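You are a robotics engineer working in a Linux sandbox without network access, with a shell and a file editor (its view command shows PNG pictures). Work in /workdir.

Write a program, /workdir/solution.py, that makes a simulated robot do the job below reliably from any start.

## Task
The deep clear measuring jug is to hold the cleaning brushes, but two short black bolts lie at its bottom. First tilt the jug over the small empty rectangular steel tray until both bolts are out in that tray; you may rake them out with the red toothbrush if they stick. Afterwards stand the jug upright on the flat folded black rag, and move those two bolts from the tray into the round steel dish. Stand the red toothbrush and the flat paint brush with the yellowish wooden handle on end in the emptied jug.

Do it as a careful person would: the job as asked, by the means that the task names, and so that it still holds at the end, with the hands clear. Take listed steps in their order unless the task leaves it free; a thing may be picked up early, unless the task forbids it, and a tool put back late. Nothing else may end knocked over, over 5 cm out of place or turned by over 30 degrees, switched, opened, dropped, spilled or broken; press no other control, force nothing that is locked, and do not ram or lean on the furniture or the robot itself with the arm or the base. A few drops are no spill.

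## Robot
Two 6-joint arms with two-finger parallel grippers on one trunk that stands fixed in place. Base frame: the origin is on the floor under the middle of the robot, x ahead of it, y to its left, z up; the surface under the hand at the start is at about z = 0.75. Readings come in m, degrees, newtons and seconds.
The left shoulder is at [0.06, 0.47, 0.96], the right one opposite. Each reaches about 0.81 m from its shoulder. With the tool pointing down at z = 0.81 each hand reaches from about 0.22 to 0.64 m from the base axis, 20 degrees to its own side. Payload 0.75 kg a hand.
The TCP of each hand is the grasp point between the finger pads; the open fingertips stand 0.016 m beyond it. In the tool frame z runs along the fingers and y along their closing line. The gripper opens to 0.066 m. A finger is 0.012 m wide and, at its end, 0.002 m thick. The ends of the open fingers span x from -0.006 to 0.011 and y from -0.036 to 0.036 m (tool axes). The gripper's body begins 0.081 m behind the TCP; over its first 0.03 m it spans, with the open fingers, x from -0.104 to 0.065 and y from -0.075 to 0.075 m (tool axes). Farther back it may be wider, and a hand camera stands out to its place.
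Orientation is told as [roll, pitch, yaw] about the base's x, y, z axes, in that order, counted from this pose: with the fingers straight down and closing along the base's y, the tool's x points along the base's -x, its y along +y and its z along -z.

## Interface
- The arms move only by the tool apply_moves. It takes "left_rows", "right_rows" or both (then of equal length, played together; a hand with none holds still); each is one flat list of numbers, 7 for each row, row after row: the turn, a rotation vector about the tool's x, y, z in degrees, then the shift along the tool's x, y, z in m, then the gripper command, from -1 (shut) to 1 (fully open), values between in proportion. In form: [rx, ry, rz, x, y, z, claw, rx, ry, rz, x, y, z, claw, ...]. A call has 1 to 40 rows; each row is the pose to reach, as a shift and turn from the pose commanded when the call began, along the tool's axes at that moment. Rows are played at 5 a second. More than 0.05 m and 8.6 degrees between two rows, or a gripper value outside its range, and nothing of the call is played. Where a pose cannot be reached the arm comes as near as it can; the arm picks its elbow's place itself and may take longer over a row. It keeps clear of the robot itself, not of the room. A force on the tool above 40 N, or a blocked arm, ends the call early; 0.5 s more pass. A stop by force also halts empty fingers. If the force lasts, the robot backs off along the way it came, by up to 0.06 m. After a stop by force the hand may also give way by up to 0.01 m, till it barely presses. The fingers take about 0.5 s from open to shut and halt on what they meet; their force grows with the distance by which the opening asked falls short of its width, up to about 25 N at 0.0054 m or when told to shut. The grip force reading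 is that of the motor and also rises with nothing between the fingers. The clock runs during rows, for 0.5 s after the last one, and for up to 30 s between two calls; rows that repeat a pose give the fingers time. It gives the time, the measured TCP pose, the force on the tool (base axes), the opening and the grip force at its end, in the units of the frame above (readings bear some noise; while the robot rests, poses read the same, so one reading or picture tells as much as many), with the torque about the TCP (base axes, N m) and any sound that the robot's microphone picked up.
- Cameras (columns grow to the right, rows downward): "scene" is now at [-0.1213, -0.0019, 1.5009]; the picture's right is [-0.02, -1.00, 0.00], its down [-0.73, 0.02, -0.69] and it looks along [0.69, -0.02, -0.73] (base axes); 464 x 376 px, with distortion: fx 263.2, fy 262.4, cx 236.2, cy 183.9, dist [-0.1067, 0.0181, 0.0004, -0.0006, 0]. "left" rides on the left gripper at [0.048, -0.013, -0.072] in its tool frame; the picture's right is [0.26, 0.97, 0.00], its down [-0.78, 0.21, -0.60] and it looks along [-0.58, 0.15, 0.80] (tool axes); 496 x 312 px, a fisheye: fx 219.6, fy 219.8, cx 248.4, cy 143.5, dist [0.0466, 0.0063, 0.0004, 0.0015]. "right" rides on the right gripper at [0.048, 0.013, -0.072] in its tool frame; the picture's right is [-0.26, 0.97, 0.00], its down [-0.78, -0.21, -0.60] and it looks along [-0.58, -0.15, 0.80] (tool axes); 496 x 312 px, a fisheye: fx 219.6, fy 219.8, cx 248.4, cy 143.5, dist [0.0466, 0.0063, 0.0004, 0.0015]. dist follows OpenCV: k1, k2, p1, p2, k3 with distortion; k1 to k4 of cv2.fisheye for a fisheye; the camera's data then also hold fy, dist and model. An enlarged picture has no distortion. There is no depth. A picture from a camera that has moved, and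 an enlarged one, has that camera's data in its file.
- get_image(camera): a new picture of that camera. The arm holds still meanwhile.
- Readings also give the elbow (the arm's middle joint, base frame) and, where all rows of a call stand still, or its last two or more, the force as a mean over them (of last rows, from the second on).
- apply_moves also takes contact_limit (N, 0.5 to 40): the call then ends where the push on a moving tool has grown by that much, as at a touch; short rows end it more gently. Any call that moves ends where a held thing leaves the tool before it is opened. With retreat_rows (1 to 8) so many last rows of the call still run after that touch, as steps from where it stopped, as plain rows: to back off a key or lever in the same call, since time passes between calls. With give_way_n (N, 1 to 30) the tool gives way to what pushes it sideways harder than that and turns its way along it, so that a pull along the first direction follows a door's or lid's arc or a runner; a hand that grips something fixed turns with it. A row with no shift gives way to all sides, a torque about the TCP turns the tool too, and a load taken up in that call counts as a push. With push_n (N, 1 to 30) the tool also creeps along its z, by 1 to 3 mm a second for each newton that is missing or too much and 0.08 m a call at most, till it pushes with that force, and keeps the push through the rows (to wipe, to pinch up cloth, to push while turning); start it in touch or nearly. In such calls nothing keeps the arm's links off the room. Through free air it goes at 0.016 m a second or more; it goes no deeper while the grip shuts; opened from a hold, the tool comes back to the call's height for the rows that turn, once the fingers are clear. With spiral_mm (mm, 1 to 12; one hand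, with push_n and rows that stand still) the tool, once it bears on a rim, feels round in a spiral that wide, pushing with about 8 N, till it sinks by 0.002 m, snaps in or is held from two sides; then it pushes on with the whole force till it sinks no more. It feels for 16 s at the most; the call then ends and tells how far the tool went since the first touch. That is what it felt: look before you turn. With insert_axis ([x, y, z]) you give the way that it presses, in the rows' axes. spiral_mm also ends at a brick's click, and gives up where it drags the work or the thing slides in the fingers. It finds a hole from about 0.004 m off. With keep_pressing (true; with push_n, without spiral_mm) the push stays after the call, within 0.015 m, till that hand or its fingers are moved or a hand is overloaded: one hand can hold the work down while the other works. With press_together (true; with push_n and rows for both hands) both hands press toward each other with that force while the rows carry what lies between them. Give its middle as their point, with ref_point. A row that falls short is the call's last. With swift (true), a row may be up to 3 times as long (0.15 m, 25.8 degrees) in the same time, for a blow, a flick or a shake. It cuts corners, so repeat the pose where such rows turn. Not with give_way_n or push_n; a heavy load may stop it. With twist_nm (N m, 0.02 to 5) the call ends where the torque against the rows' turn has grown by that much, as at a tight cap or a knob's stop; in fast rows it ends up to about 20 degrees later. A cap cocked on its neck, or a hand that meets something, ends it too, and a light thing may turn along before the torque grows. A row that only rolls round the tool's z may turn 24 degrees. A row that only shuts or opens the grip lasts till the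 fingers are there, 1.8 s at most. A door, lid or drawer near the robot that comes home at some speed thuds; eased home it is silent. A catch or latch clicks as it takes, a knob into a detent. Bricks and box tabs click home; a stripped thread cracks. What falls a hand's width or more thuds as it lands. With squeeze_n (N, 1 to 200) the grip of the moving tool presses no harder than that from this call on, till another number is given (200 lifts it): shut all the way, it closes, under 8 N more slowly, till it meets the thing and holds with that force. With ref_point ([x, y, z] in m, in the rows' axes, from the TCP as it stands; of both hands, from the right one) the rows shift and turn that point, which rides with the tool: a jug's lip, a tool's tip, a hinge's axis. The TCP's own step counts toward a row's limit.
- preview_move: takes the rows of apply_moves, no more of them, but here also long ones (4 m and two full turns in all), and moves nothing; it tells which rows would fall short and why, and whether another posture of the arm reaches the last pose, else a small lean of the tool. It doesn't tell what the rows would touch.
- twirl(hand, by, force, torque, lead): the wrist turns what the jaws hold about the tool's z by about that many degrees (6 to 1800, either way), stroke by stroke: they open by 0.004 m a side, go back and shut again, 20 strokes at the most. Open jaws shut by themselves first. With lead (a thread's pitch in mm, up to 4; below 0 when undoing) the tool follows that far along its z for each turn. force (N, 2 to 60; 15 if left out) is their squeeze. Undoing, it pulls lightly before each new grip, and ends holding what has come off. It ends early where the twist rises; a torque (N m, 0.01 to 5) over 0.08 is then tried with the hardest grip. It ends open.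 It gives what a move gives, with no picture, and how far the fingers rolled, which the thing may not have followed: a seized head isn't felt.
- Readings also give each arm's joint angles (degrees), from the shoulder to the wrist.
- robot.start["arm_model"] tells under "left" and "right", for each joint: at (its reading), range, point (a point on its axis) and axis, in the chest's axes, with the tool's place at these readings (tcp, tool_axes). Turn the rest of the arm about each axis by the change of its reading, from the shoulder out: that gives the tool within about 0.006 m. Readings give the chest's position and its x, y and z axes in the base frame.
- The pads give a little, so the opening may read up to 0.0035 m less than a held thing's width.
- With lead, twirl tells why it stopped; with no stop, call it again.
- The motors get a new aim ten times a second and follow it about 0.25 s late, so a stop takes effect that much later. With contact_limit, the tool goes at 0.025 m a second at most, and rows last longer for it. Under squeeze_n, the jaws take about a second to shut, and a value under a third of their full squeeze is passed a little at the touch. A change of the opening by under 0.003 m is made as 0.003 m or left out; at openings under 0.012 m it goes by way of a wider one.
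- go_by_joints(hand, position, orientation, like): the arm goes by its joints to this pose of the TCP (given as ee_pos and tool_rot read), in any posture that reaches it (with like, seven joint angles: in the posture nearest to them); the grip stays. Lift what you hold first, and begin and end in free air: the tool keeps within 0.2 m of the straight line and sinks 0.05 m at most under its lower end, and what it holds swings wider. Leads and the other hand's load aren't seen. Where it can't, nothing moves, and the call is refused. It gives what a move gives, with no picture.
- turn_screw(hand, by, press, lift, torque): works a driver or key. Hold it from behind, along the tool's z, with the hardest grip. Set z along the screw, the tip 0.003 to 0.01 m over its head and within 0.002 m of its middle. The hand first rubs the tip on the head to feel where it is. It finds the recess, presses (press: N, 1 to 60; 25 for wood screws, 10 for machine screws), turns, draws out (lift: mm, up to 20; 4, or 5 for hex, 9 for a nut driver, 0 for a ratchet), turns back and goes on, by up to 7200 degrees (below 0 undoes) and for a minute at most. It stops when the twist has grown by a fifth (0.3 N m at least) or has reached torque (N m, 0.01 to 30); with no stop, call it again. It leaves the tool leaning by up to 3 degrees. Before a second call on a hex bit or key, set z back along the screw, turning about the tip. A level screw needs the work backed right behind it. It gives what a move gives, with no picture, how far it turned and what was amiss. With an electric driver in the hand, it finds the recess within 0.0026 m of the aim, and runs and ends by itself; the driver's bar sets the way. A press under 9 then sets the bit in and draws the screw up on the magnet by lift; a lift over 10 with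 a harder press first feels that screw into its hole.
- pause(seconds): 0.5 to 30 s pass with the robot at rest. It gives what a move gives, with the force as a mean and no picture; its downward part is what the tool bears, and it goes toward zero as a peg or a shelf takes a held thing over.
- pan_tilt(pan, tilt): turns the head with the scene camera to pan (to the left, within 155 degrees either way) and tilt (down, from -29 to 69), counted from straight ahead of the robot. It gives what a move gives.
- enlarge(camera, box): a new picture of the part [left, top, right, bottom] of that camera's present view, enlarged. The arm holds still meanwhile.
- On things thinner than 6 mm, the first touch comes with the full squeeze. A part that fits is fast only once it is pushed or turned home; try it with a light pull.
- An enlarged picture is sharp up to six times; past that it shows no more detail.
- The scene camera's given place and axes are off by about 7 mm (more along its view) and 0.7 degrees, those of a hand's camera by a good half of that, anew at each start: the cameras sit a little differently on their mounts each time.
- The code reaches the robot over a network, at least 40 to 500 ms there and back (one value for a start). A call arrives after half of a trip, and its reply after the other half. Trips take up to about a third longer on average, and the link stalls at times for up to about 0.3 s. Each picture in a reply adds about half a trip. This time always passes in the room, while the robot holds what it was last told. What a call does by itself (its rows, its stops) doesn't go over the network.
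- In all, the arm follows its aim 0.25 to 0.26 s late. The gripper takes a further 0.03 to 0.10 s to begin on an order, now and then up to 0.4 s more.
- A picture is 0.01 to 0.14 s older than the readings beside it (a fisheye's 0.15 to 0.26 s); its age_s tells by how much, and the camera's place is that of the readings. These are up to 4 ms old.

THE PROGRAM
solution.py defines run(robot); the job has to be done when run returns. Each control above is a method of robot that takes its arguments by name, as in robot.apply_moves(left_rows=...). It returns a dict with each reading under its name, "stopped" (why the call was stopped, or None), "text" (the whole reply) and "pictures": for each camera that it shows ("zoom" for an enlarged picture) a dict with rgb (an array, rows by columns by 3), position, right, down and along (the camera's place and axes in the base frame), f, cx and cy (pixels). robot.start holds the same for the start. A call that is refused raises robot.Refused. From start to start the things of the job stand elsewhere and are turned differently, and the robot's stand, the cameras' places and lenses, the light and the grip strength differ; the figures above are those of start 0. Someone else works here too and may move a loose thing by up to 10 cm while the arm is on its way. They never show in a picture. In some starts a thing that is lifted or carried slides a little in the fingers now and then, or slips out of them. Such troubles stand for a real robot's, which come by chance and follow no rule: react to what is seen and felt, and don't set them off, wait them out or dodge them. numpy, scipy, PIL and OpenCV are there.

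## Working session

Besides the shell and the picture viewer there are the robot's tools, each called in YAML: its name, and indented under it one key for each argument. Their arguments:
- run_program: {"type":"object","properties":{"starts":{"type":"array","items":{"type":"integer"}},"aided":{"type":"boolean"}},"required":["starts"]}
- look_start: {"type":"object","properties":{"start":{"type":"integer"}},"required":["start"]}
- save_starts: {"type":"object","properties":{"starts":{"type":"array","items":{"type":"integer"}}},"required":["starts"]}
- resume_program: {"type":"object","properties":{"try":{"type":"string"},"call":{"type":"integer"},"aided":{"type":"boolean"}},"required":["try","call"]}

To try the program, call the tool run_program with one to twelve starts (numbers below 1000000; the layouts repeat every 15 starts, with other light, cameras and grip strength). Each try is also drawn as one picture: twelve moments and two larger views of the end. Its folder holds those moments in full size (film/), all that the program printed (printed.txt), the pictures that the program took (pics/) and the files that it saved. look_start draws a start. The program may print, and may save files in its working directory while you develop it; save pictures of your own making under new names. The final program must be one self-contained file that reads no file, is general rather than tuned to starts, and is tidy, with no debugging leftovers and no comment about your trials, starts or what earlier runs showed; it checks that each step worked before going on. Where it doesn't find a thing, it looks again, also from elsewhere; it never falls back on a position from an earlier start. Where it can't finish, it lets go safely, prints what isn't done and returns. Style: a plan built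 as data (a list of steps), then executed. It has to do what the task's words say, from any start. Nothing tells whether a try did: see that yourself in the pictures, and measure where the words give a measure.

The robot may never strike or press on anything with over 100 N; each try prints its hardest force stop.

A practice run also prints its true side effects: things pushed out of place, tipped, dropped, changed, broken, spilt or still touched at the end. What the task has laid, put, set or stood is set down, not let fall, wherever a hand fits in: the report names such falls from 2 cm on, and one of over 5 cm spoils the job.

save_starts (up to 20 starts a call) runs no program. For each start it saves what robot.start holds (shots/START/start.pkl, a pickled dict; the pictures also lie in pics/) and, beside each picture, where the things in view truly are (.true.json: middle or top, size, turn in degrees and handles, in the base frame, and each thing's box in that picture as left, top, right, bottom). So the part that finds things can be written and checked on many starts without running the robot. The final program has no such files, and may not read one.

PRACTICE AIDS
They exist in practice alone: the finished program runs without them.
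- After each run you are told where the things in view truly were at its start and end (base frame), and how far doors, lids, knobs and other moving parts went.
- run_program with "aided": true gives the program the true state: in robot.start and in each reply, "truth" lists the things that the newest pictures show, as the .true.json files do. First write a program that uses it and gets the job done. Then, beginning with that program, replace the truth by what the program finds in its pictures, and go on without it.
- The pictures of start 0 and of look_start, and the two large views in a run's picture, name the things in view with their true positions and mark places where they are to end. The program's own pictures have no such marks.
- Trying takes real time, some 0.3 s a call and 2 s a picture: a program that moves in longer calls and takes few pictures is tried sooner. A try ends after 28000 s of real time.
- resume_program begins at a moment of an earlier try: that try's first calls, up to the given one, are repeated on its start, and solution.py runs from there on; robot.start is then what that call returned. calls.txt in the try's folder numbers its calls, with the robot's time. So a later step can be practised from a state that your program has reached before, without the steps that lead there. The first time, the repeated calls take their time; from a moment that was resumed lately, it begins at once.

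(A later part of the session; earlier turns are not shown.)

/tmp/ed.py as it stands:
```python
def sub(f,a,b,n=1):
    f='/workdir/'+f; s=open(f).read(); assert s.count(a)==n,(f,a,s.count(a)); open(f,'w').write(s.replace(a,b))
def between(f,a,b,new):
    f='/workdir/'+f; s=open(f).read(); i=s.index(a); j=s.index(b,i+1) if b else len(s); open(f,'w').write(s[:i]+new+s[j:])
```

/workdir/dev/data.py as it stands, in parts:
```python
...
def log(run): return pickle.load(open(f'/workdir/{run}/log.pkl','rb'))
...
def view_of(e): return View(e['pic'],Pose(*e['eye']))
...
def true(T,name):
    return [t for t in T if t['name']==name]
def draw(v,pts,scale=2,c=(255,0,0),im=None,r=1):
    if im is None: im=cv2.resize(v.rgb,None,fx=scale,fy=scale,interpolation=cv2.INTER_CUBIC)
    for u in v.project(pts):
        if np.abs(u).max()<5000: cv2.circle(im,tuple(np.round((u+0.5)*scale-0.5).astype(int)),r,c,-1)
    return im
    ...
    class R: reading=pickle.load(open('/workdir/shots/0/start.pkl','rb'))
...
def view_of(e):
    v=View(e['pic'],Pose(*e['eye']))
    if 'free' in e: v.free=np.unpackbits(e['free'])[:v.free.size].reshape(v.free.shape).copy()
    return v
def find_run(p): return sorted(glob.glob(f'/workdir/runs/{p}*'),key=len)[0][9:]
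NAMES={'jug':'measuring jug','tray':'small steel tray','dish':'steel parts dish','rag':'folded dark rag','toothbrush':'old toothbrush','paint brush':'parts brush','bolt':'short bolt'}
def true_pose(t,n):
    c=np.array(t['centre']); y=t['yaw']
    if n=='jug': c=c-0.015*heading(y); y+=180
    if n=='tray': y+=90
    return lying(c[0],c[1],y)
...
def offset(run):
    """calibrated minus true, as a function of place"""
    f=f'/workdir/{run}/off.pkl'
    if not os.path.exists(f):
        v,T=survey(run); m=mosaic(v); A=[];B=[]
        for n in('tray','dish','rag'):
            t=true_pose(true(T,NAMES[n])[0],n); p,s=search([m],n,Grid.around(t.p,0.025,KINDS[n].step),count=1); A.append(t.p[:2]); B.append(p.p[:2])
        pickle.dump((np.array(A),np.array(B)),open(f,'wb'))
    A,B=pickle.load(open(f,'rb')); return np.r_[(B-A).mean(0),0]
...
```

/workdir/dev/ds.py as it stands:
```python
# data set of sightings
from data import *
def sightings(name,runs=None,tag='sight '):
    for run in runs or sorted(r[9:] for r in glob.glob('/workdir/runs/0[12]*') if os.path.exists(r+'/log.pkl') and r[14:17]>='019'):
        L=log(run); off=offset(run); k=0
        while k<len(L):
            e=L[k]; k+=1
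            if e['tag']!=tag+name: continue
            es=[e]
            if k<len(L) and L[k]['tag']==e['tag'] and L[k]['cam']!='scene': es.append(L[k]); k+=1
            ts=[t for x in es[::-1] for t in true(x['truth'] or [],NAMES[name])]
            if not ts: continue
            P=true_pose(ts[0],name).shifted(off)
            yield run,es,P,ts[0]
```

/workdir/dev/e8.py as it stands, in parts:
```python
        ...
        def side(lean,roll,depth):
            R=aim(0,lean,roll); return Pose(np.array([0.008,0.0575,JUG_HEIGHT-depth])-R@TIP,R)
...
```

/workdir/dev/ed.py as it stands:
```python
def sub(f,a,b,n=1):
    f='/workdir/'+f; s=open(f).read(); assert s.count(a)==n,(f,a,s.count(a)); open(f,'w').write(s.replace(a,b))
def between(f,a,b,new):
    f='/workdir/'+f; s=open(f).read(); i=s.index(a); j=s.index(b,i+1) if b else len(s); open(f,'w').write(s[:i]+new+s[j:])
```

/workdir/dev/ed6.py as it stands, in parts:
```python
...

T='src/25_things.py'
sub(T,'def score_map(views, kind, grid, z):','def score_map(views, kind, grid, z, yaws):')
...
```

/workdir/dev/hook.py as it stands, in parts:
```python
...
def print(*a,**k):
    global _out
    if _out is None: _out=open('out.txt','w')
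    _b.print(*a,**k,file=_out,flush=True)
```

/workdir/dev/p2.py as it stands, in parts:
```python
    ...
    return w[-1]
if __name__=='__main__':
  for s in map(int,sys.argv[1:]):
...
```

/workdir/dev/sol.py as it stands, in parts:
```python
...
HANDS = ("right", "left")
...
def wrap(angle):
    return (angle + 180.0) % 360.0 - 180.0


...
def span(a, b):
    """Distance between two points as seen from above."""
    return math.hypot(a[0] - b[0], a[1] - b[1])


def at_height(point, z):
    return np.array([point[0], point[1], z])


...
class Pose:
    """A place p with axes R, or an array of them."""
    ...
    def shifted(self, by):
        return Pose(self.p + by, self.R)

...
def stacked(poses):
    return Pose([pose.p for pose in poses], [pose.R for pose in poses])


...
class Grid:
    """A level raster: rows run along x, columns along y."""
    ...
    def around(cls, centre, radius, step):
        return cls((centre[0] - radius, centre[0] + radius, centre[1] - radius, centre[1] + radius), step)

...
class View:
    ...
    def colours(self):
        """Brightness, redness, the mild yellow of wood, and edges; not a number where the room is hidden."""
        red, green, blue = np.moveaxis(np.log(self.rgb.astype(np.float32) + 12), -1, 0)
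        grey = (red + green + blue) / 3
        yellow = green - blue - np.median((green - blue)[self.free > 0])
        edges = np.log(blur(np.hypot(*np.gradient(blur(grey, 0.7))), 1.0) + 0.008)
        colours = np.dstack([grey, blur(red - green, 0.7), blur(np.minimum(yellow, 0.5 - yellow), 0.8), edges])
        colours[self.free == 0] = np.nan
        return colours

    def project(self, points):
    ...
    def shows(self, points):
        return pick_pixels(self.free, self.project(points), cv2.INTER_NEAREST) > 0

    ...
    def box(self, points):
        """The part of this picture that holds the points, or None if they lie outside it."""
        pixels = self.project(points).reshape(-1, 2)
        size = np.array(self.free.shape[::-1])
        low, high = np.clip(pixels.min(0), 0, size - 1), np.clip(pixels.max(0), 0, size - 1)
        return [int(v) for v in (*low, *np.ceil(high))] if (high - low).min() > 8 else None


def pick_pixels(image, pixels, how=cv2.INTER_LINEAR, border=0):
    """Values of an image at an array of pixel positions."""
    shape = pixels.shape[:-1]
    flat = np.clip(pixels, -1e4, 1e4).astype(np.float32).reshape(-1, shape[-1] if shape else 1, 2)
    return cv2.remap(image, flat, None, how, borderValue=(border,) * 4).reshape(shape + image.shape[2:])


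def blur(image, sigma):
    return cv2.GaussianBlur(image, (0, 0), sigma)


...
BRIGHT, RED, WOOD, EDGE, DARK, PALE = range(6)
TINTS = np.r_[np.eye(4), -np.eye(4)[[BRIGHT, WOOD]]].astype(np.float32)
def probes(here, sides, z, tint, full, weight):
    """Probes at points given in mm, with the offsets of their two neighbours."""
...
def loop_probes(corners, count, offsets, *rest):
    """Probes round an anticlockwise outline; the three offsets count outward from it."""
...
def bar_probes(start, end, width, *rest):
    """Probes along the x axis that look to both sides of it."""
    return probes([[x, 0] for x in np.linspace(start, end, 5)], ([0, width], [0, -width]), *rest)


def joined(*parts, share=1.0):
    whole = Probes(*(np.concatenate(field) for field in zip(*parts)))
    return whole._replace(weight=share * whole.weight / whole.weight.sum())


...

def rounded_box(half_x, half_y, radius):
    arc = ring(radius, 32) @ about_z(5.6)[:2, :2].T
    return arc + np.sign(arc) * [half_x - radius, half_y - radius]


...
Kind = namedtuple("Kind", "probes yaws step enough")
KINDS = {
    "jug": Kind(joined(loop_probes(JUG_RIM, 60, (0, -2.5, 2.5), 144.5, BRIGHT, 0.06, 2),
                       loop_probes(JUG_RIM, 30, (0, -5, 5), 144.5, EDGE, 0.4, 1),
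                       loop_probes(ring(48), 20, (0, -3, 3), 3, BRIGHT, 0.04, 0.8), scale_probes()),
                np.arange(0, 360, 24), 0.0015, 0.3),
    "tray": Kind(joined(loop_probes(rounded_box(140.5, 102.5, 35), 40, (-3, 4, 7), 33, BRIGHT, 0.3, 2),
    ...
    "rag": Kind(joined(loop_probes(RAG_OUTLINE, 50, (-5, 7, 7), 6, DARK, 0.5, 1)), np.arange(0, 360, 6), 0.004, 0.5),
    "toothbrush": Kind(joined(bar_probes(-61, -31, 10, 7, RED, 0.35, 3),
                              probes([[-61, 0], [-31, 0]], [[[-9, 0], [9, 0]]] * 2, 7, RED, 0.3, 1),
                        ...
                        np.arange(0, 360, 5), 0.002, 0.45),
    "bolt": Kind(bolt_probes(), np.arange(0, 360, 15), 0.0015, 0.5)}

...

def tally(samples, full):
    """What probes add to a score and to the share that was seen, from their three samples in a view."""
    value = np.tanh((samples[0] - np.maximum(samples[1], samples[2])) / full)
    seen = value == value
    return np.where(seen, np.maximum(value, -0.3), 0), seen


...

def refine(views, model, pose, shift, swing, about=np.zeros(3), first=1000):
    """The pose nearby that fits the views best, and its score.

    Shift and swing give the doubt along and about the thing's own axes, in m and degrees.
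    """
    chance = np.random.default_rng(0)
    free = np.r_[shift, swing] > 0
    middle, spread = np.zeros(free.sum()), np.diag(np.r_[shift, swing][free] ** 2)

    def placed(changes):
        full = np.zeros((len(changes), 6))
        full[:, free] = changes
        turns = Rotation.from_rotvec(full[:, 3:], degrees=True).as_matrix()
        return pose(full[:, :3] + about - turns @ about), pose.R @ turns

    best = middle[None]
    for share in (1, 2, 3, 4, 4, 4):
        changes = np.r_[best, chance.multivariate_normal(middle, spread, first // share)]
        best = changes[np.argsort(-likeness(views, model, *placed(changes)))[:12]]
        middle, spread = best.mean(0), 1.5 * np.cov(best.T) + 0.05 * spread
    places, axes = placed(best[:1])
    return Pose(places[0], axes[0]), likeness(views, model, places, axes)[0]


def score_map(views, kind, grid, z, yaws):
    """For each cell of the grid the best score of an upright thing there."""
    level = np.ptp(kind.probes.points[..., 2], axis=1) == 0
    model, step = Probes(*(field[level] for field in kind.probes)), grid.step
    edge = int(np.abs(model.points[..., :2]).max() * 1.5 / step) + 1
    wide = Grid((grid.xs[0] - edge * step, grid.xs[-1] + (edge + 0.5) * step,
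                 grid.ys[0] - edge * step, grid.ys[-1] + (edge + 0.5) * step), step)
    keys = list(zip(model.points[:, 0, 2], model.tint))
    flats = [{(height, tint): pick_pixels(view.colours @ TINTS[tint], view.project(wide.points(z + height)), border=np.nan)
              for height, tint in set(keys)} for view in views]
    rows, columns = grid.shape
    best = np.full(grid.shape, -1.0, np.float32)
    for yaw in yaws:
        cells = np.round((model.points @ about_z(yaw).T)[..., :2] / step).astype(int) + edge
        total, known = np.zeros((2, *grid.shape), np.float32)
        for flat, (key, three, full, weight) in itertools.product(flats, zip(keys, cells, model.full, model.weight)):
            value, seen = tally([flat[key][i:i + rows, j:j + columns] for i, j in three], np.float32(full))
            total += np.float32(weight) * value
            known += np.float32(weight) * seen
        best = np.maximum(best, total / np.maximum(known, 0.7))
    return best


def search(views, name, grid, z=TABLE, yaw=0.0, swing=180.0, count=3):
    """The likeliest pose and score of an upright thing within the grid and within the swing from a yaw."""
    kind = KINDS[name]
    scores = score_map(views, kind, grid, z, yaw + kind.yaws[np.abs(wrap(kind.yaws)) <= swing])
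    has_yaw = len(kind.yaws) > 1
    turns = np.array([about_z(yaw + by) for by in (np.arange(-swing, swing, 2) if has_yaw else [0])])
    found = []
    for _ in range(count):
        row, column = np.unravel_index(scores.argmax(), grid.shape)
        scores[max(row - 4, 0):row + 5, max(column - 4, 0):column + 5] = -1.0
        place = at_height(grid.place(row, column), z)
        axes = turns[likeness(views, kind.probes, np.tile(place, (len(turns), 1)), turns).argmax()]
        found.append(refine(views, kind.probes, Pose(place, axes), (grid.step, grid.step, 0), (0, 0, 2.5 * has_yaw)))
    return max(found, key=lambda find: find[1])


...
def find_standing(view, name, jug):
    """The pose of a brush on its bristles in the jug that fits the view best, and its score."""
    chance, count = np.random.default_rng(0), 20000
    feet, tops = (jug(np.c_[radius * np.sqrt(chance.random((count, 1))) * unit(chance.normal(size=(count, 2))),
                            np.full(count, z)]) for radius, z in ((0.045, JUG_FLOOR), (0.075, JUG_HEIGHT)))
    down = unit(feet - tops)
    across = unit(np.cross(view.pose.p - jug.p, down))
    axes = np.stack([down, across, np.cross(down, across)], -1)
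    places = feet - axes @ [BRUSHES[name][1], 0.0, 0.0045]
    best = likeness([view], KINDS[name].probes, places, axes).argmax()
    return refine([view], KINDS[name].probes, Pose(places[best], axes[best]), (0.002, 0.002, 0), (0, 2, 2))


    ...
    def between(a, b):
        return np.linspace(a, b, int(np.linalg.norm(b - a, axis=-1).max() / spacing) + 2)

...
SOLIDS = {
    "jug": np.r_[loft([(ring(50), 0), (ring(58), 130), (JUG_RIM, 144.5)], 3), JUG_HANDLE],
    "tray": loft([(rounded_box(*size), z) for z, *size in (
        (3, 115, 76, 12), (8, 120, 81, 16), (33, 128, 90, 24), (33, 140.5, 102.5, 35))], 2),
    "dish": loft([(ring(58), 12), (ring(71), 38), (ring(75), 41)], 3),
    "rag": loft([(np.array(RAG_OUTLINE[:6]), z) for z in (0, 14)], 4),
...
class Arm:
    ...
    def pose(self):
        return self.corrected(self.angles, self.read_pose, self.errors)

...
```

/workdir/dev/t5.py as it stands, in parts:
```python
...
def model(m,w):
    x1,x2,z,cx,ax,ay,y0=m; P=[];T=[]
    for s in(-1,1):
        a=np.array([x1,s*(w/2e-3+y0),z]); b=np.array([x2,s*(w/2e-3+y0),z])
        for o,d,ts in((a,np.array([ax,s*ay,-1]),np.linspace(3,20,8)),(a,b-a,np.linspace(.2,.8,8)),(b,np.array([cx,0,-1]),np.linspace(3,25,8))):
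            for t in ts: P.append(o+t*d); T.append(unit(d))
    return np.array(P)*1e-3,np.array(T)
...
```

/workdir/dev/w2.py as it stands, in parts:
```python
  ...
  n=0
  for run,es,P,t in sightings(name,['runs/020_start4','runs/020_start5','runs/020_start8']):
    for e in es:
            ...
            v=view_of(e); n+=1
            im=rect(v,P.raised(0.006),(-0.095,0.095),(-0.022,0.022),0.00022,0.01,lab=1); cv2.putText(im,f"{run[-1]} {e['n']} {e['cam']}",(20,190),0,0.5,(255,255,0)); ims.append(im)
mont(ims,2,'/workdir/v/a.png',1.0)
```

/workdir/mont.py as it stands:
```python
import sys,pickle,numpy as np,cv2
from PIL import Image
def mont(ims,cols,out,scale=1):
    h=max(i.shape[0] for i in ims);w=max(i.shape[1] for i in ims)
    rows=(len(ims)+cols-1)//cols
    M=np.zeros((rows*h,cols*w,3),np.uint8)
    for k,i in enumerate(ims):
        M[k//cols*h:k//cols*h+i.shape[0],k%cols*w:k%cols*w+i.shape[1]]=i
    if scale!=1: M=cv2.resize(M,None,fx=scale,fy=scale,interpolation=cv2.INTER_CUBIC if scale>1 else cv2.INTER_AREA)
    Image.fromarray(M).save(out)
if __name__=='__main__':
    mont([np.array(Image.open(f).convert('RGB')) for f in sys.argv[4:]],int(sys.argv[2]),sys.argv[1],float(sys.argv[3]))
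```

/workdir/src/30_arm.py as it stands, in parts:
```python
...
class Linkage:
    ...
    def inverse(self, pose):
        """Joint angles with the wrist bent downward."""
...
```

View /workdir/v/a.png

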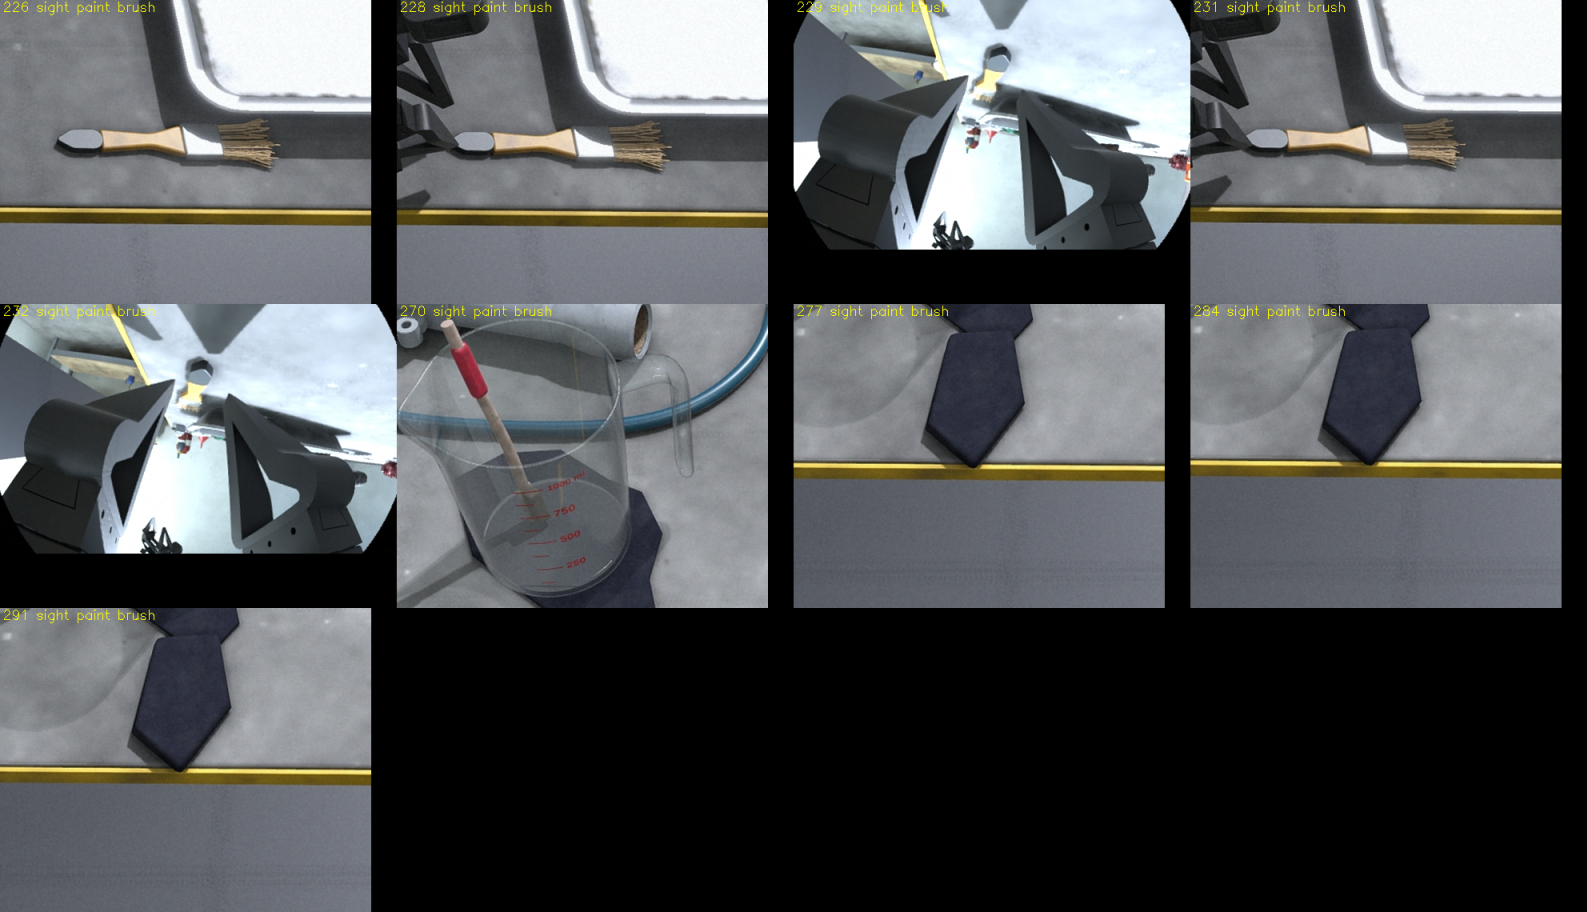

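```bash
cd /workdir/dev && cat > sl.py <<'EOF'
from data import *
runs=sorted(r[9:] for p in sys.argv[1:] for r in glob.glob(f'/workdir/runs/{p}*'))
for run in runs:
    L=log(run); off=offset(run); out=[]; last=None
    for e in L:
        h=e.get('hold')
        if not h: last=None; continue
        if e['cam']!='scene': continue
        ts=true(e['truth'],NAMES[h[1]])
        if not ts: continue
        tool=Pose(h[4],h[5]); t=min(ts,key=lambda t:np.linalg.norm(t['centre']-tool.p))
        c=(tool.inverse()(np.array(t['centre'])+off))*1e3
        if last is None or last[0]!=h[1]: out.append(f"\n   {h[1][:5]} {h[0][0]} {c.round()}"); last=(h[1],c)
        elif e['tag']=='check_hold': out.append(f" {(c-last[1]).round().astype(int)}")
    print(run[5:],''.join(o for o in out))
EOF
python3 sl.py 019 020 | grep -v "^   bolt" | cut -c1-110 | paste -sd' ' | sed 's/  */ /g; s/ 0\([12][09]_\)/\n0\1/g'
```

```text
019_start0 jug r [33. 80. 9.] [ 2 -3 4] [ 6 -2 4] [ 9 -2 2] jug r [34. 79. 9.] [ 2 4 -1] tooth l [-42. -4. 52.] [ 0 -3 2] paint r [47. 2. 12.] [-1 0 0]
019_start1 jug r [-20. -80. 13.] [-2 -2 12] [-4 -2 11] [-1 0 16] jug l [32. 80. 10.] [-1 1 0] tooth r [-49. 0. 58.] [ 5 0 -3]
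019_start11 jug r [-21. -79. 15.] [ 1 0 10] [ 2 -1 8] [ 3 0 16] jug l [31. 79. 12.] [ 2 2 -2] tooth l [-39. -1. 58.] [-2 -2 -3] paint r [-41. 4. 40.] paint r [-44. 2. 38.] [ 1 -4 1] paint l [-40. 0. 41.] [-1 2 9]
019_start2 jug r [-22. -80. 13.] [ 4 -2 10] [ 5 -1 11] [ 3 -3 10] jug r [31. 84. 12.] [ 3 -1 3]
019_start6 jug r [32. 79. 11.] [ 0 -1 3] [ 1 -1 4] [ 2 -1 2] jug l [33. 77. 11.] [2 1 0] [2 2 0] [1 0 1] jug l [33. 76. 10.] [6 2 0] [7 3 0] [8 0 6] jug l [41. 77. 8.] [2 2 0] [ 3 3 -1] [0 0 0] jug l [41. 76. 12.] [ 2 1 -1] tooth l [-54. -2. 43.] [ 1 1 -1] paint r [-32. 3. 47.] [ 2 -4 0] paint l [-29. -1. 43.] [1 3 5]
019_start7 jug r [-21. -81. 13.] [ 3 -1 8] [ 4 -1 8] [3 0 9] jug l [ 32. -81. 12.] [ 1 -1 0] tooth l [-52. -4. 43.] [-1 0 2] paint l [-38. -1. 48.] [ 0 3 -1]
020_start0 jug r [34. 81. 8.] [ 0 -3 4] [-1 -2 3] [ 9 -2 7] jug r [37. 80. 10.] [9 2 4] tooth l [-40. -3. 51.] [-4 -4 0] paint l [-40. -1. 53.] [-2 9 -2]
020_start1 jug r [-22. -79. 16.] [ 1 -3 11] [ 3 -3 10] [ 0 1 12] jug l [33. 78. 11.] [-1 2 0] [0 2 0] [1 0 0] jug l [32. 79. 10.] [0 2 0] [0 3 0] [ 8 -1 6]
020_start10 jug r [-22. -81. 16.] [-5 -2 10] [-3 -2 10] [-2 -1 10] jug r [31. 83. 10.] [-2 -2 2] tooth r [46. 3. 8.] [-2 -5 3] tooth r [-50. 1. 42.] [ 1 -1 1] paint r [-38. -3. 39.] [-2 2 0]
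020_start12 jug r [-27. -80. 16.] [-2 -1 2] [ 0 -2 1] [0 2 2] jug r [ 31. -77. 10.] [0 0 1] tooth r [-49. 1. 57.] [ 0 -2 -3] [-1 -2 -2] [0 0 0] tooth r [-54. 2. 45.] [ 1 -5 -2] paint l [-39. -2. 52.] [-2 2 -1]
020_start13 jug r [-21. -81. 14.] [-2 -2 6] [-2 -3 -1] [-2 -2 -2] jug r [30. 83. 12.] [ 0 0 -1] tooth r [-50. -1. 57.] [ 3 -1 -2] paint r [-35. -3. 47.] [2 3 2] paint l [-30. 2. 47.] [-6 4 1]
020_start14 jug r [-20. -82. 15.] [0 0 3] [0 0 4] [-1 0 2] jug r [31. 81. 8.] [0 1 1] tooth l [-50. -4. 45.] [ 0 -1 2] paint l [-40. -1. 40.] [1 6 3]
020_start2 jug r [-23. -81. 15.] [4 1 7] [ 3 0 10] [ 1 -2 11] jug r [32. 82. 11.] [ 2 0 -1] tooth l [-39. -5. 52.] [-7 -2 -4] paint l [-29. -2. 55.]
020_start3 jug r [-25. -80. 14.] [-2 -1 9] [ 2 -4 8] [3 1 7] jug l [41. 80. 11.] [0 1 2] [0 2 2] [ 0 -1 2] jug l [34. 79. 9.] [ 3 2 -1] [ 3 3 -1] [ 3 -1 -3] jug l [31. 79. 9.] [0 2 2] [1 3 2] [1 0 0] jug l [32. 79. 9.] [0 2 2] [0 3 2] [1 0 0] jug l [31. 79. 10.] [-1 2 2] [0 3 2] [1 0 0]
020_start4 jug r [-22. -81. 14.] [-1 0 10] [ 0 -1 9] [ 0 1 13] jug l [30. 81. 10.] [3 1 2] [4 1 2] [ 3 -1 0] jug l [31. 80. 9.] [0 2 1] tooth r [-53. 1. 46.] [ 2 -4 -1] paint r [-45. -2. 45.] [ 3 2 -2]
020_start5 jug r [-19. -80. 13.] [-11 -2 8] [-15 -3 7] [-13 1 11] jug l [31. 80. 10.] [-1 -1 3] tooth l [44. -3. 8.] [0 1 0] tooth l [-46. 1. 52.] [ 1 -2 2] paint r [-41. -3. 40.] [ 2 1 -1] paint l [-35. 1. 55.] [2 1 2]
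020_start8 jug r [-20. -82. 14.] [0 1 3] [0 1 3] [-2 2 -1] jug r [31. 81. 10.] [-2 1 3] tooth r [-45. -0. 52.] [ 2 -1 -1]
020_start9 jug r [-23. -80. 13.] [-1 1 12] [2 0 9] [ 3 -2 9] jug r [32. 83. 12.] [ 1 -3 6] tooth l [-53. -5. 42.] [ 0 0 -3] paint l [-27. -5. 57.] [ 7 10 1]
```

```bash
cd /workdir/dev && python3 - <<'EOF'
from data import *
ims=[]
run='runs/020_start1'; L=log(run); off=offset(run)
es=[e for e in L if e['tag']=='peek'][1:9:6]+[e for e in L if e['tag']=='recover'][14:18:1]
for e in es:
    v=view_of(e); t=true(e['truth'],NAMES['jug'])
    if not t: continue
    P=true_pose(t[0],'jug').shifted(off)
    b=v.box(P(SOLIDS['jug'])); 
    if not b: continue
    b=np.clip(np.array(b)+[-15,-15,15,15],0,999); im=v.rgb[b[1]:b[3],b[0]:b[2]]; s=500/max(im.shape[:2]); im=cv2.resize(im,None,fx=s,fy=s,interpolation=cv2.INTER_CUBIC)
    cv2.putText(im,f"{e['n']} {e['cam']}",(3,14),0,0.55,(255,255,0),1); ims.append(im)
for run,n in(('runs/020_start12',116),('runs/020_start8',None),('runs/020_start5',None),('runs/020_start13',None)):
    L=log(run); off=offset(run); e=[e for e in L if e['tag']=='sight jug'][4 if n is None else 9]
    v=view_of(e); ims.append(v.rgb)
mont(ims,4,'/workdir/v/a.png',0.8)
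EOF
```

```text
(no output)
```

View /workdir/v/a.png

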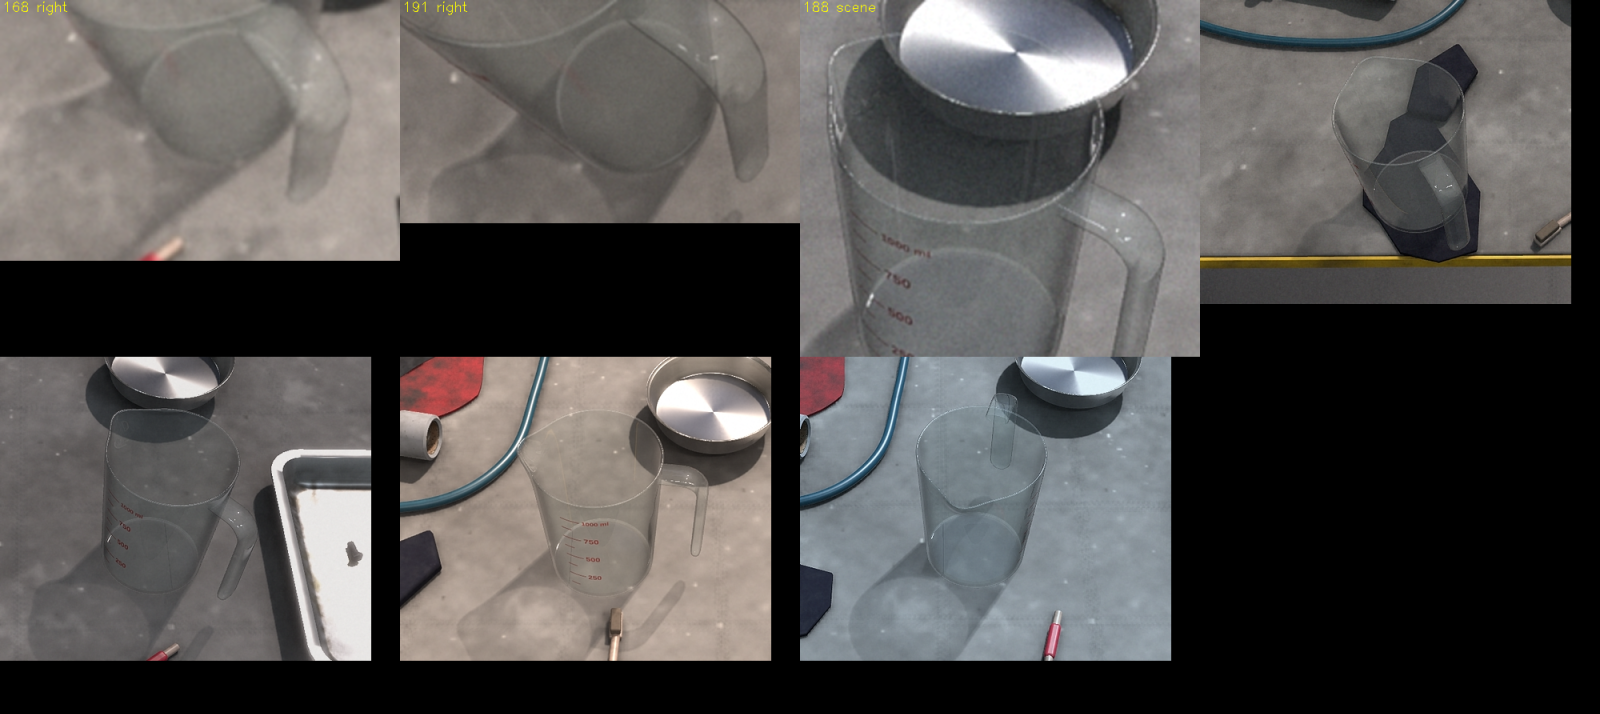

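```bash
cd /workdir/dev && cat > ed7.py <<'EOF'
from ed import *
T='src/25_things.py'
sub('src/20_views.py','blur(np.minimum(yellow, 0.5 - yellow), 0.8)','blur(np.minimum(np.minimum(yellow, 0.3), 1.1 - yellow), 0.8)')
sub('src/20_views.py','the mild yellow of wood','the yellow of wood')
between(T,'def tally','def refine','''def vote(samples, full):
    """What probes say from their three samples in a view, up to one; not a number where they are hidden."""
    return np.maximum(np.tanh((samples[0] - np.maximum(samples[1], samples[2])) / full), -0.3)


def votes(view, model, places, axes):
    points = model.points.reshape(-1, 3) @ np.swapaxes(axes, 1, 2) + places[:, None]
    colours = pick_pixels(view.colours, view.project(points), border=np.nan).reshape(len(places), -1, 3, 4)
    return vote(np.einsum("pnkc,nc->kpn", colours, TINTS[model.tint]), model.full)


def likeness(views, model, places, axes):
    """The sum of what speaks for a thing at each of many poses."""
    return sum(np.nan_to_num(votes(view, model, places, axes)) @ model.weight for view in views)


def rating(views, model, pose, least_share=0.7):
    """How well the best view shows a thing at the pose, up to one. A part of it may be hidden."""
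    cast = [votes(view, model, pose.p[None], pose.R[None])[0] for view in views]
    return max(np.nan_to_num(said) @ model.weight / max(np.isfinite(said) @ model.weight, least_share) for said in cast)


def share_seen(views, model, pose):
    return max(view.shows(pose(model.points)).all(1) @ model.weight for view in views)


''')
sub(T,'that fits the views best, and its score.','that fits the views best.')
sub(T,'''    places, axes = placed(best[:1])
    return Pose(places[0], axes[0]), likeness(views, model, places, axes)[0]''','''    return Pose(*placed(best[:1]))[0]''')
sub(T,'''        total, known = np.zeros((2, *grid.shape), np.float32)
''','''        total = np.zeros(grid.shape, np.float32)
''')
sub(T,'''            value, seen = tally([flat[key][i:i + rows, j:j + columns] for i, j in three], np.float32(full))
            total += np.float32(weight) * value
            known += np.float32(weight) * seen
        best = np.maximum(best, total / np.maximum(known, 0.7))''','''            said = vote([flat[key][i:i + rows, j:j + columns] for i, j in three], np.float32(full))
            total += np.float32(weight) * np.where(said == said, said, 0)
        best = np.maximum(best, total)''')
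sub(T,'For each cell of the grid the best score of','For each cell of the grid the best likeness of')
sub(T,'The likeliest pose and score of an upright','The likeliest pose of an upright')
sub(T,'''    return max(found, key=lambda find: find[1])''','''    found = stacked(found)
    return found[likeness(views, kind.probes, found.p, found.R).argmax()]''')
sub(T,'that fits the view best, and its score.','that fits the view best.')
between(T,'    "toothbrush": Kind','    "bolt": Kind','''    "toothbrush": Kind(joined(bar_probes(-60, -30, 10, 7, RED, 0.35, 2),
                              loop_probes(mirrored((-64, 5.3), (-26, 5.3)), 16, (-1.5, 2, 2), 6, RED, 0.6, 2),
                              bar_probes(-15, 45, 9, 7, RED, 0.07, 1), bar_probes(-15, 45, 8, 7, BRIGHT, 0.2, 1),
                              bar_probes(-15, 45, 4.5, 7, RED, 0.1, 0.7),
                              probes([[46, 0]], ([16, 0], [26, 0]), 7, BRIGHT, 0.3, 0.5)),
                       np.arange(0, 360, 5), 0.002, 0.45),
    "paint brush": Kind(joined(bar_probes(-40, 0, 13, 7, WOOD, 0.12, 2), bar_probes(46, 66, 22, 7, WOOD, 0.12, 1),
                               loop_probes(mirrored((-45, 8), (-8, 5.5), (13, 12.5)), 28, (-1.5, 2, 2), 7, WOOD, 0.2, 4),
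                               bar_probes(-40, 0, 12, 7, BRIGHT, 0.3, 0.7), bar_probes(19, 38, 17, 7, BRIGHT, 0.3, 1),
                               probes([[19, 0], [29, 6], [29, -6], [36, 0]], ([-29, 0], [26, 0]), 9, PALE, 0.1, 1.5),
                               probes([[-41, 0], [10, 0]], [[[-8, 0], [8, 0]]] * 2, 9, WOOD, 0.12, 1.5)),
                        np.arange(0, 360, 5), 0.002, 0.45),
''')
sub(T,'def rounded_box','''def mirrored(*side):
    """The anticlockwise outline of a thing with this half width at each x."""
    return [(x, -y) for x, y in side] + list(side[::-1])


def rounded_box''')
EOF
python3 ed7.py; cd ..; cat src/*.py > dev/sol.py; cd dev; cat > ev.py <<'EOF'
# ev.py name : accuracy of sightings
from ds import *
from multiprocessing import Pool
name=sys.argv[1]; kind=KINDS[name]
def one(a):
    run,es,P,t=a
    views=[view_of(e) for e in es]; last=Pose(*es[0]['things'][name])
    if t['centre'][2]<0.7 or span(last.p,P.p)>0.1: return
    p=search(views,name,Grid.around(last.p,0.12,kind.step),last.p[2],last.yaw,50.0)
    G=[-0.055,0,0] if 'brush' in name else [-0.095,0,0] if name=='jug' else [0,0,0]
    d=(P.inverse()(p(G))-G)*1e3
    T=refine(views,kind.probes,Pose(at_height(P.p,last.p[2]),P.R),(0.003,0.003,0),(0,0,2))
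    return (run[5:],es[0]['n'],len(es),round(d[0],1),round(d[1],1),round(wrap(p.yaw-P.yaw)),round(rating(views,kind.probes,p),2),round(share_seen(views,kind.probes,T),2),round(rating(views,kind.probes,T,0.2),2))
if __name__=='__main__':
    S=list(sightings(name))[::int(sys.argv[2]) if len(sys.argv)>2 else 1]
    with Pool(2) as pool: R=[r for r in pool.map(one,S,1) if r]
    A=np.array([r[2:] for r in R],float)
    for n in(1,2):
        B=A[A[:,0]==n,1:]; print(n,'views',len(B),'median',np.median(B,0),'\n   5%',np.percentile(B,5,0),'95%',np.percentile(B,95,0))
    med=np.median(A,0)
    for r in R:
        if abs(r[3]-med[1])>7 or abs(r[4]-med[2])>5 or (abs(r[5]-med[3])>4 and name!='dish') or r[6]<kind.enough*1.15: print(*r)
EOF
export OMP_NUM_THREADS=1 OPENBLAS_NUM_THREADS=1; sed -i 's/p,s=search(\[m\]/p=search([m]/' data.py; time python3 ev.py "paint brush"; python3 ev.py toothbrush
```

```text
1 views 28 median [3.    0.2   0.    0.875 1.    0.875] 
   5% [ 0.135 -2.845 -1.     0.711  1.     0.711] 95% [3.965 1.465 1.    0.93  1.    0.93 ]
2 views 57 median [2.1  0.5  0.   0.78 1.   0.79] 
   5% [-1.06  -2.22  -3.     0.66   0.798  0.684] 95% [5.46 4.2  3.   0.87 1.   0.87]
019_start0 236 2 10.3 0.5 -1 0.76 0.71 0.81
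020_start9 230 2 -8.4 4.1 0 0.74 1.0 0.74
1 views 26 median [-2.4   -0.5    0.5    0.745  1.     0.745] 
   5% [-4.525 -3.55  -1.     0.712  1.     0.712] 95% [-0.15   1.95   3.     0.808  1.     0.808]
2 views 43 median [-1.3  -0.5   1.    0.78  1.    0.78] 
   5% [-7.04 -3.29  0.    0.66  0.71  0.66] 95% [1.08 3.06 2.   0.84 1.   0.9 ]
019_start1 259 2 4.8 -8.3 3 0.71 0.56 0.9
020_start10 222 2 7.7 -11.8 1 0.79 0.63 0.88
real	0m28.390s
user	0m46.039s
sys	0m5.027s
```

```bash
cd /workdir/dev && export OMP_NUM_THREADS=1 OPENBLAS_NUM_THREADS=1; cat > ev2.py <<'EOF'
# ev2.py name run:n ... overlay of search result (red) and truth (green)
from ds import *
name=sys.argv[1]; kind=KINDS[name]; ims=[]
for a in sys.argv[2:]:
    r,n=a.split(':')
    for run,es,P,t in sightings(name,[find_run(r)]):
        if es[0]['n']!=int(n): continue
        views=[view_of(e) for e in es]; last=Pose(*es[0]['things'][name])
        p=search(views,name,Grid.around(last.p,0.12,kind.step),last.p[2],last.yaw,50.0); P=Pose(at_height(P.p,last.p[2]),P.R)
        for v,e in zip(views,es):
            im=v.rgb.copy(); im[v.free==0]=im[v.free==0]*0.7+np.array([0,0,50]); im=cv2.resize(im,None,fx=1.5,fy=1.5,interpolation=cv2.INTER_CUBIC)
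            draw(v,p(kind.probes.points[:,0]),1.5,(255,255,0),im,1); draw(v,P(kind.probes.points[:,0]),1.5,(0,255,0),im,1); ims.append(im)
        print(a,{h:es[-1]['read'][h+'_joint angles'] for h in HANDS if h==es[-1]['cam']})
mont(ims,int(os.environ.get('C',2)),'/workdir/v/a.png',float(os.environ.get('S',0.8)))
EOF
python3 ev2.py toothbrush 019_start1:259 020_start10:222; for n in jug rag tray dish; do echo $n; python3 ev.py $n 2; done
```

```text
019_start1:259 {'left': [70.2, 44.7, 0.0, 81.3, -48.7, 51.4, 107.6]}
020_start10:222 {'right': [63.0, 31.4, 0.0, 102.0, -46.3, 39.1, 92.9]}
jug
1 views 47 median [-1.5   0.    0.    0.61  1.    0.61] 
   5% [-3.87  -3.88  -2.     0.435  1.     0.435] 95% [0.97  2.47  1.    0.727 1.    0.727]
2 views 52 median [-0.85  -0.2    0.     0.565  0.96   0.565] 
   5% [-3.09  -3.545 -2.     0.386  0.63   0.405] 95% [1.245 2.935 1.45  0.71  1.    0.71 ]
020_start10 279 2 -0.6 1.2 1 0.24 0.55 0.48
020_start12 285 2 16.3 52.6 -34 0.32 0.69 0.34
rag
1 views 24 median [-3.2   -0.95   0.     0.835  1.     0.89 ] 
   5% [-5.25  -5.61  -1.     0.752  0.623  0.752] 95% [2.59  3.28  2.    0.948 1.    0.95 ]
2 views 17 median [-0.7  -3.2   0.    0.36  0.26  0.84] 
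   5% [ -20.1   -126.78    -5.6      0.24     0.12     0.596] 95% [29.38   2.04   2.2    0.862  0.968  0.948]
019_start0 105 1 -3.2 4.8 0 0.81 0.66 0.86
019_start1 103 2 -1.0 -5.3 0 0.36 0.26 0.98
019_start6 99 2 -1.1 -1.4 2 0.24 0.26 0.64
019_start6 134 2 0.2 -3.4 2 0.24 0.26 0.64
019_start6 169 2 -0.1 -1.7 1 0.25 0.26 0.67
019_start6 205 2 -2.2 -3.5 0 0.25 0.26 0.88
020_start1 105 2 -19.0 -131.1 -1 0.32 0.12 0.58
020_start1 144 2 -24.5 -125.7 -2 0.34 0.12 0.6
020_start14 264 1 6.5 -4.9 1 0.82 1.0 0.81
020_start4 103 2 134.1 -48.0 -20 0.27 0.18 0.61
020_start4 142 2 3.0 -6.9 3 0.3 0.22 0.94
tray
1 views 38 median [-1.3   0.15  0.    0.96  1.    0.96] 
   5% [  -3.2     -1.2   -180.       0.939    1.       0.939] 95% [  1.73    1.215 180.      0.98    1.      0.98 ]
2 views 4 median [0.05  0.6   0.    0.755 1.    0.755] 
   5% [-2.78  -1.53  -0.85   0.715  0.703  0.706] 95% [  1.86    3.325 152.15    0.872   1.      0.931]
019_start1 58 2 0.5 1.2 179 0.71 1.0 0.7
019_start11 170 1 -3.2 0.2 -180 0.98 1.0 0.98
019_start11 361 1 -3.2 0.4 180 0.98 1.0 0.98
019_start6 76 1 -1.7 -0.9 -180 0.94 1.0 0.94
019_start6 245 1 0.8 -1.0 -179 0.94 1.0 0.94
019_start6 286 1 -1.9 -0.7 -180 0.94 1.0 0.94
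019_start7 144 1 -1.2 -0.1 -180 0.97 1.0 0.97
020_start0 78 1 -2.5 1.2 179 0.96 1.0 0.96
020_start0 165 1 -3.0 0.6 179 0.96 1.0 0.96
020_start1 78 1 0.8 -0.1 -180 0.97 1.0 0.97
020_start10 79 1 2.0 0.2 180 0.93 1.0 0.93
020_start10 163 1 1.9 0.6 -180 0.93 1.0 0.93
020_start12 81 1 -0.7 -0.0 180 0.98 1.0 0.98
020_start12 164 1 -0.4 0.3 180 0.98 1.0 0.98
020_start13 80 1 -0.6 0.5 -180 0.94 1.0 0.94
020_start13 165 1 -0.4 0.6 -180 0.94 1.0 0.94
020_start14 78 1 -1.3 -1.1 -180 0.98 1.0 0.98
020_start14 166 1 -1.3 -1.3 -180 0.98 1.0 0.98
020_start2 76 1 -2.9 1.3 179 0.94 1.0 0.94
020_start2 158 1 -2.9 0.0 179 0.94 1.0 0.94
020_start4 79 1 0.2 -1.2 -179 0.97 1.0 0.97
020_start4 220 1 0.2 -1.2 -179 0.97 1.0 0.97
020_start8 82 1 -1.1 0.4 180 0.97 1.0 0.97
020_start8 166 1 -1.5 0.5 180 0.97 1.0 0.97
020_start9 76 1 -1.8 0.9 180 0.96 1.0 0.96
020_start9 162 1 -2.2 0.8 180 0.96 1.0 0.96
dish
1 views 29 median [ 0.    0.1  47.    0.9   1.    0.91] 
   5% [  -2.52    -1.48  -111.6      0.844    1.       0.87 ] 95% [  2.86   3.18 151.4    0.92   1.     0.93]
2 views 18 median [ 0.3   -0.2   36.5    0.785  0.625  0.91 ] 
   5% [  -2.63    -4.275 -134.       0.488    0.45     0.857] 95% [  3.39    3.22  107.8     0.867   0.71    0.961]
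019_start1 168 2 -2.3 -4.7 -134 0.42 0.45 0.96
020_start0 142 2 2.5 1.6 97 0.5 0.47 0.91
```

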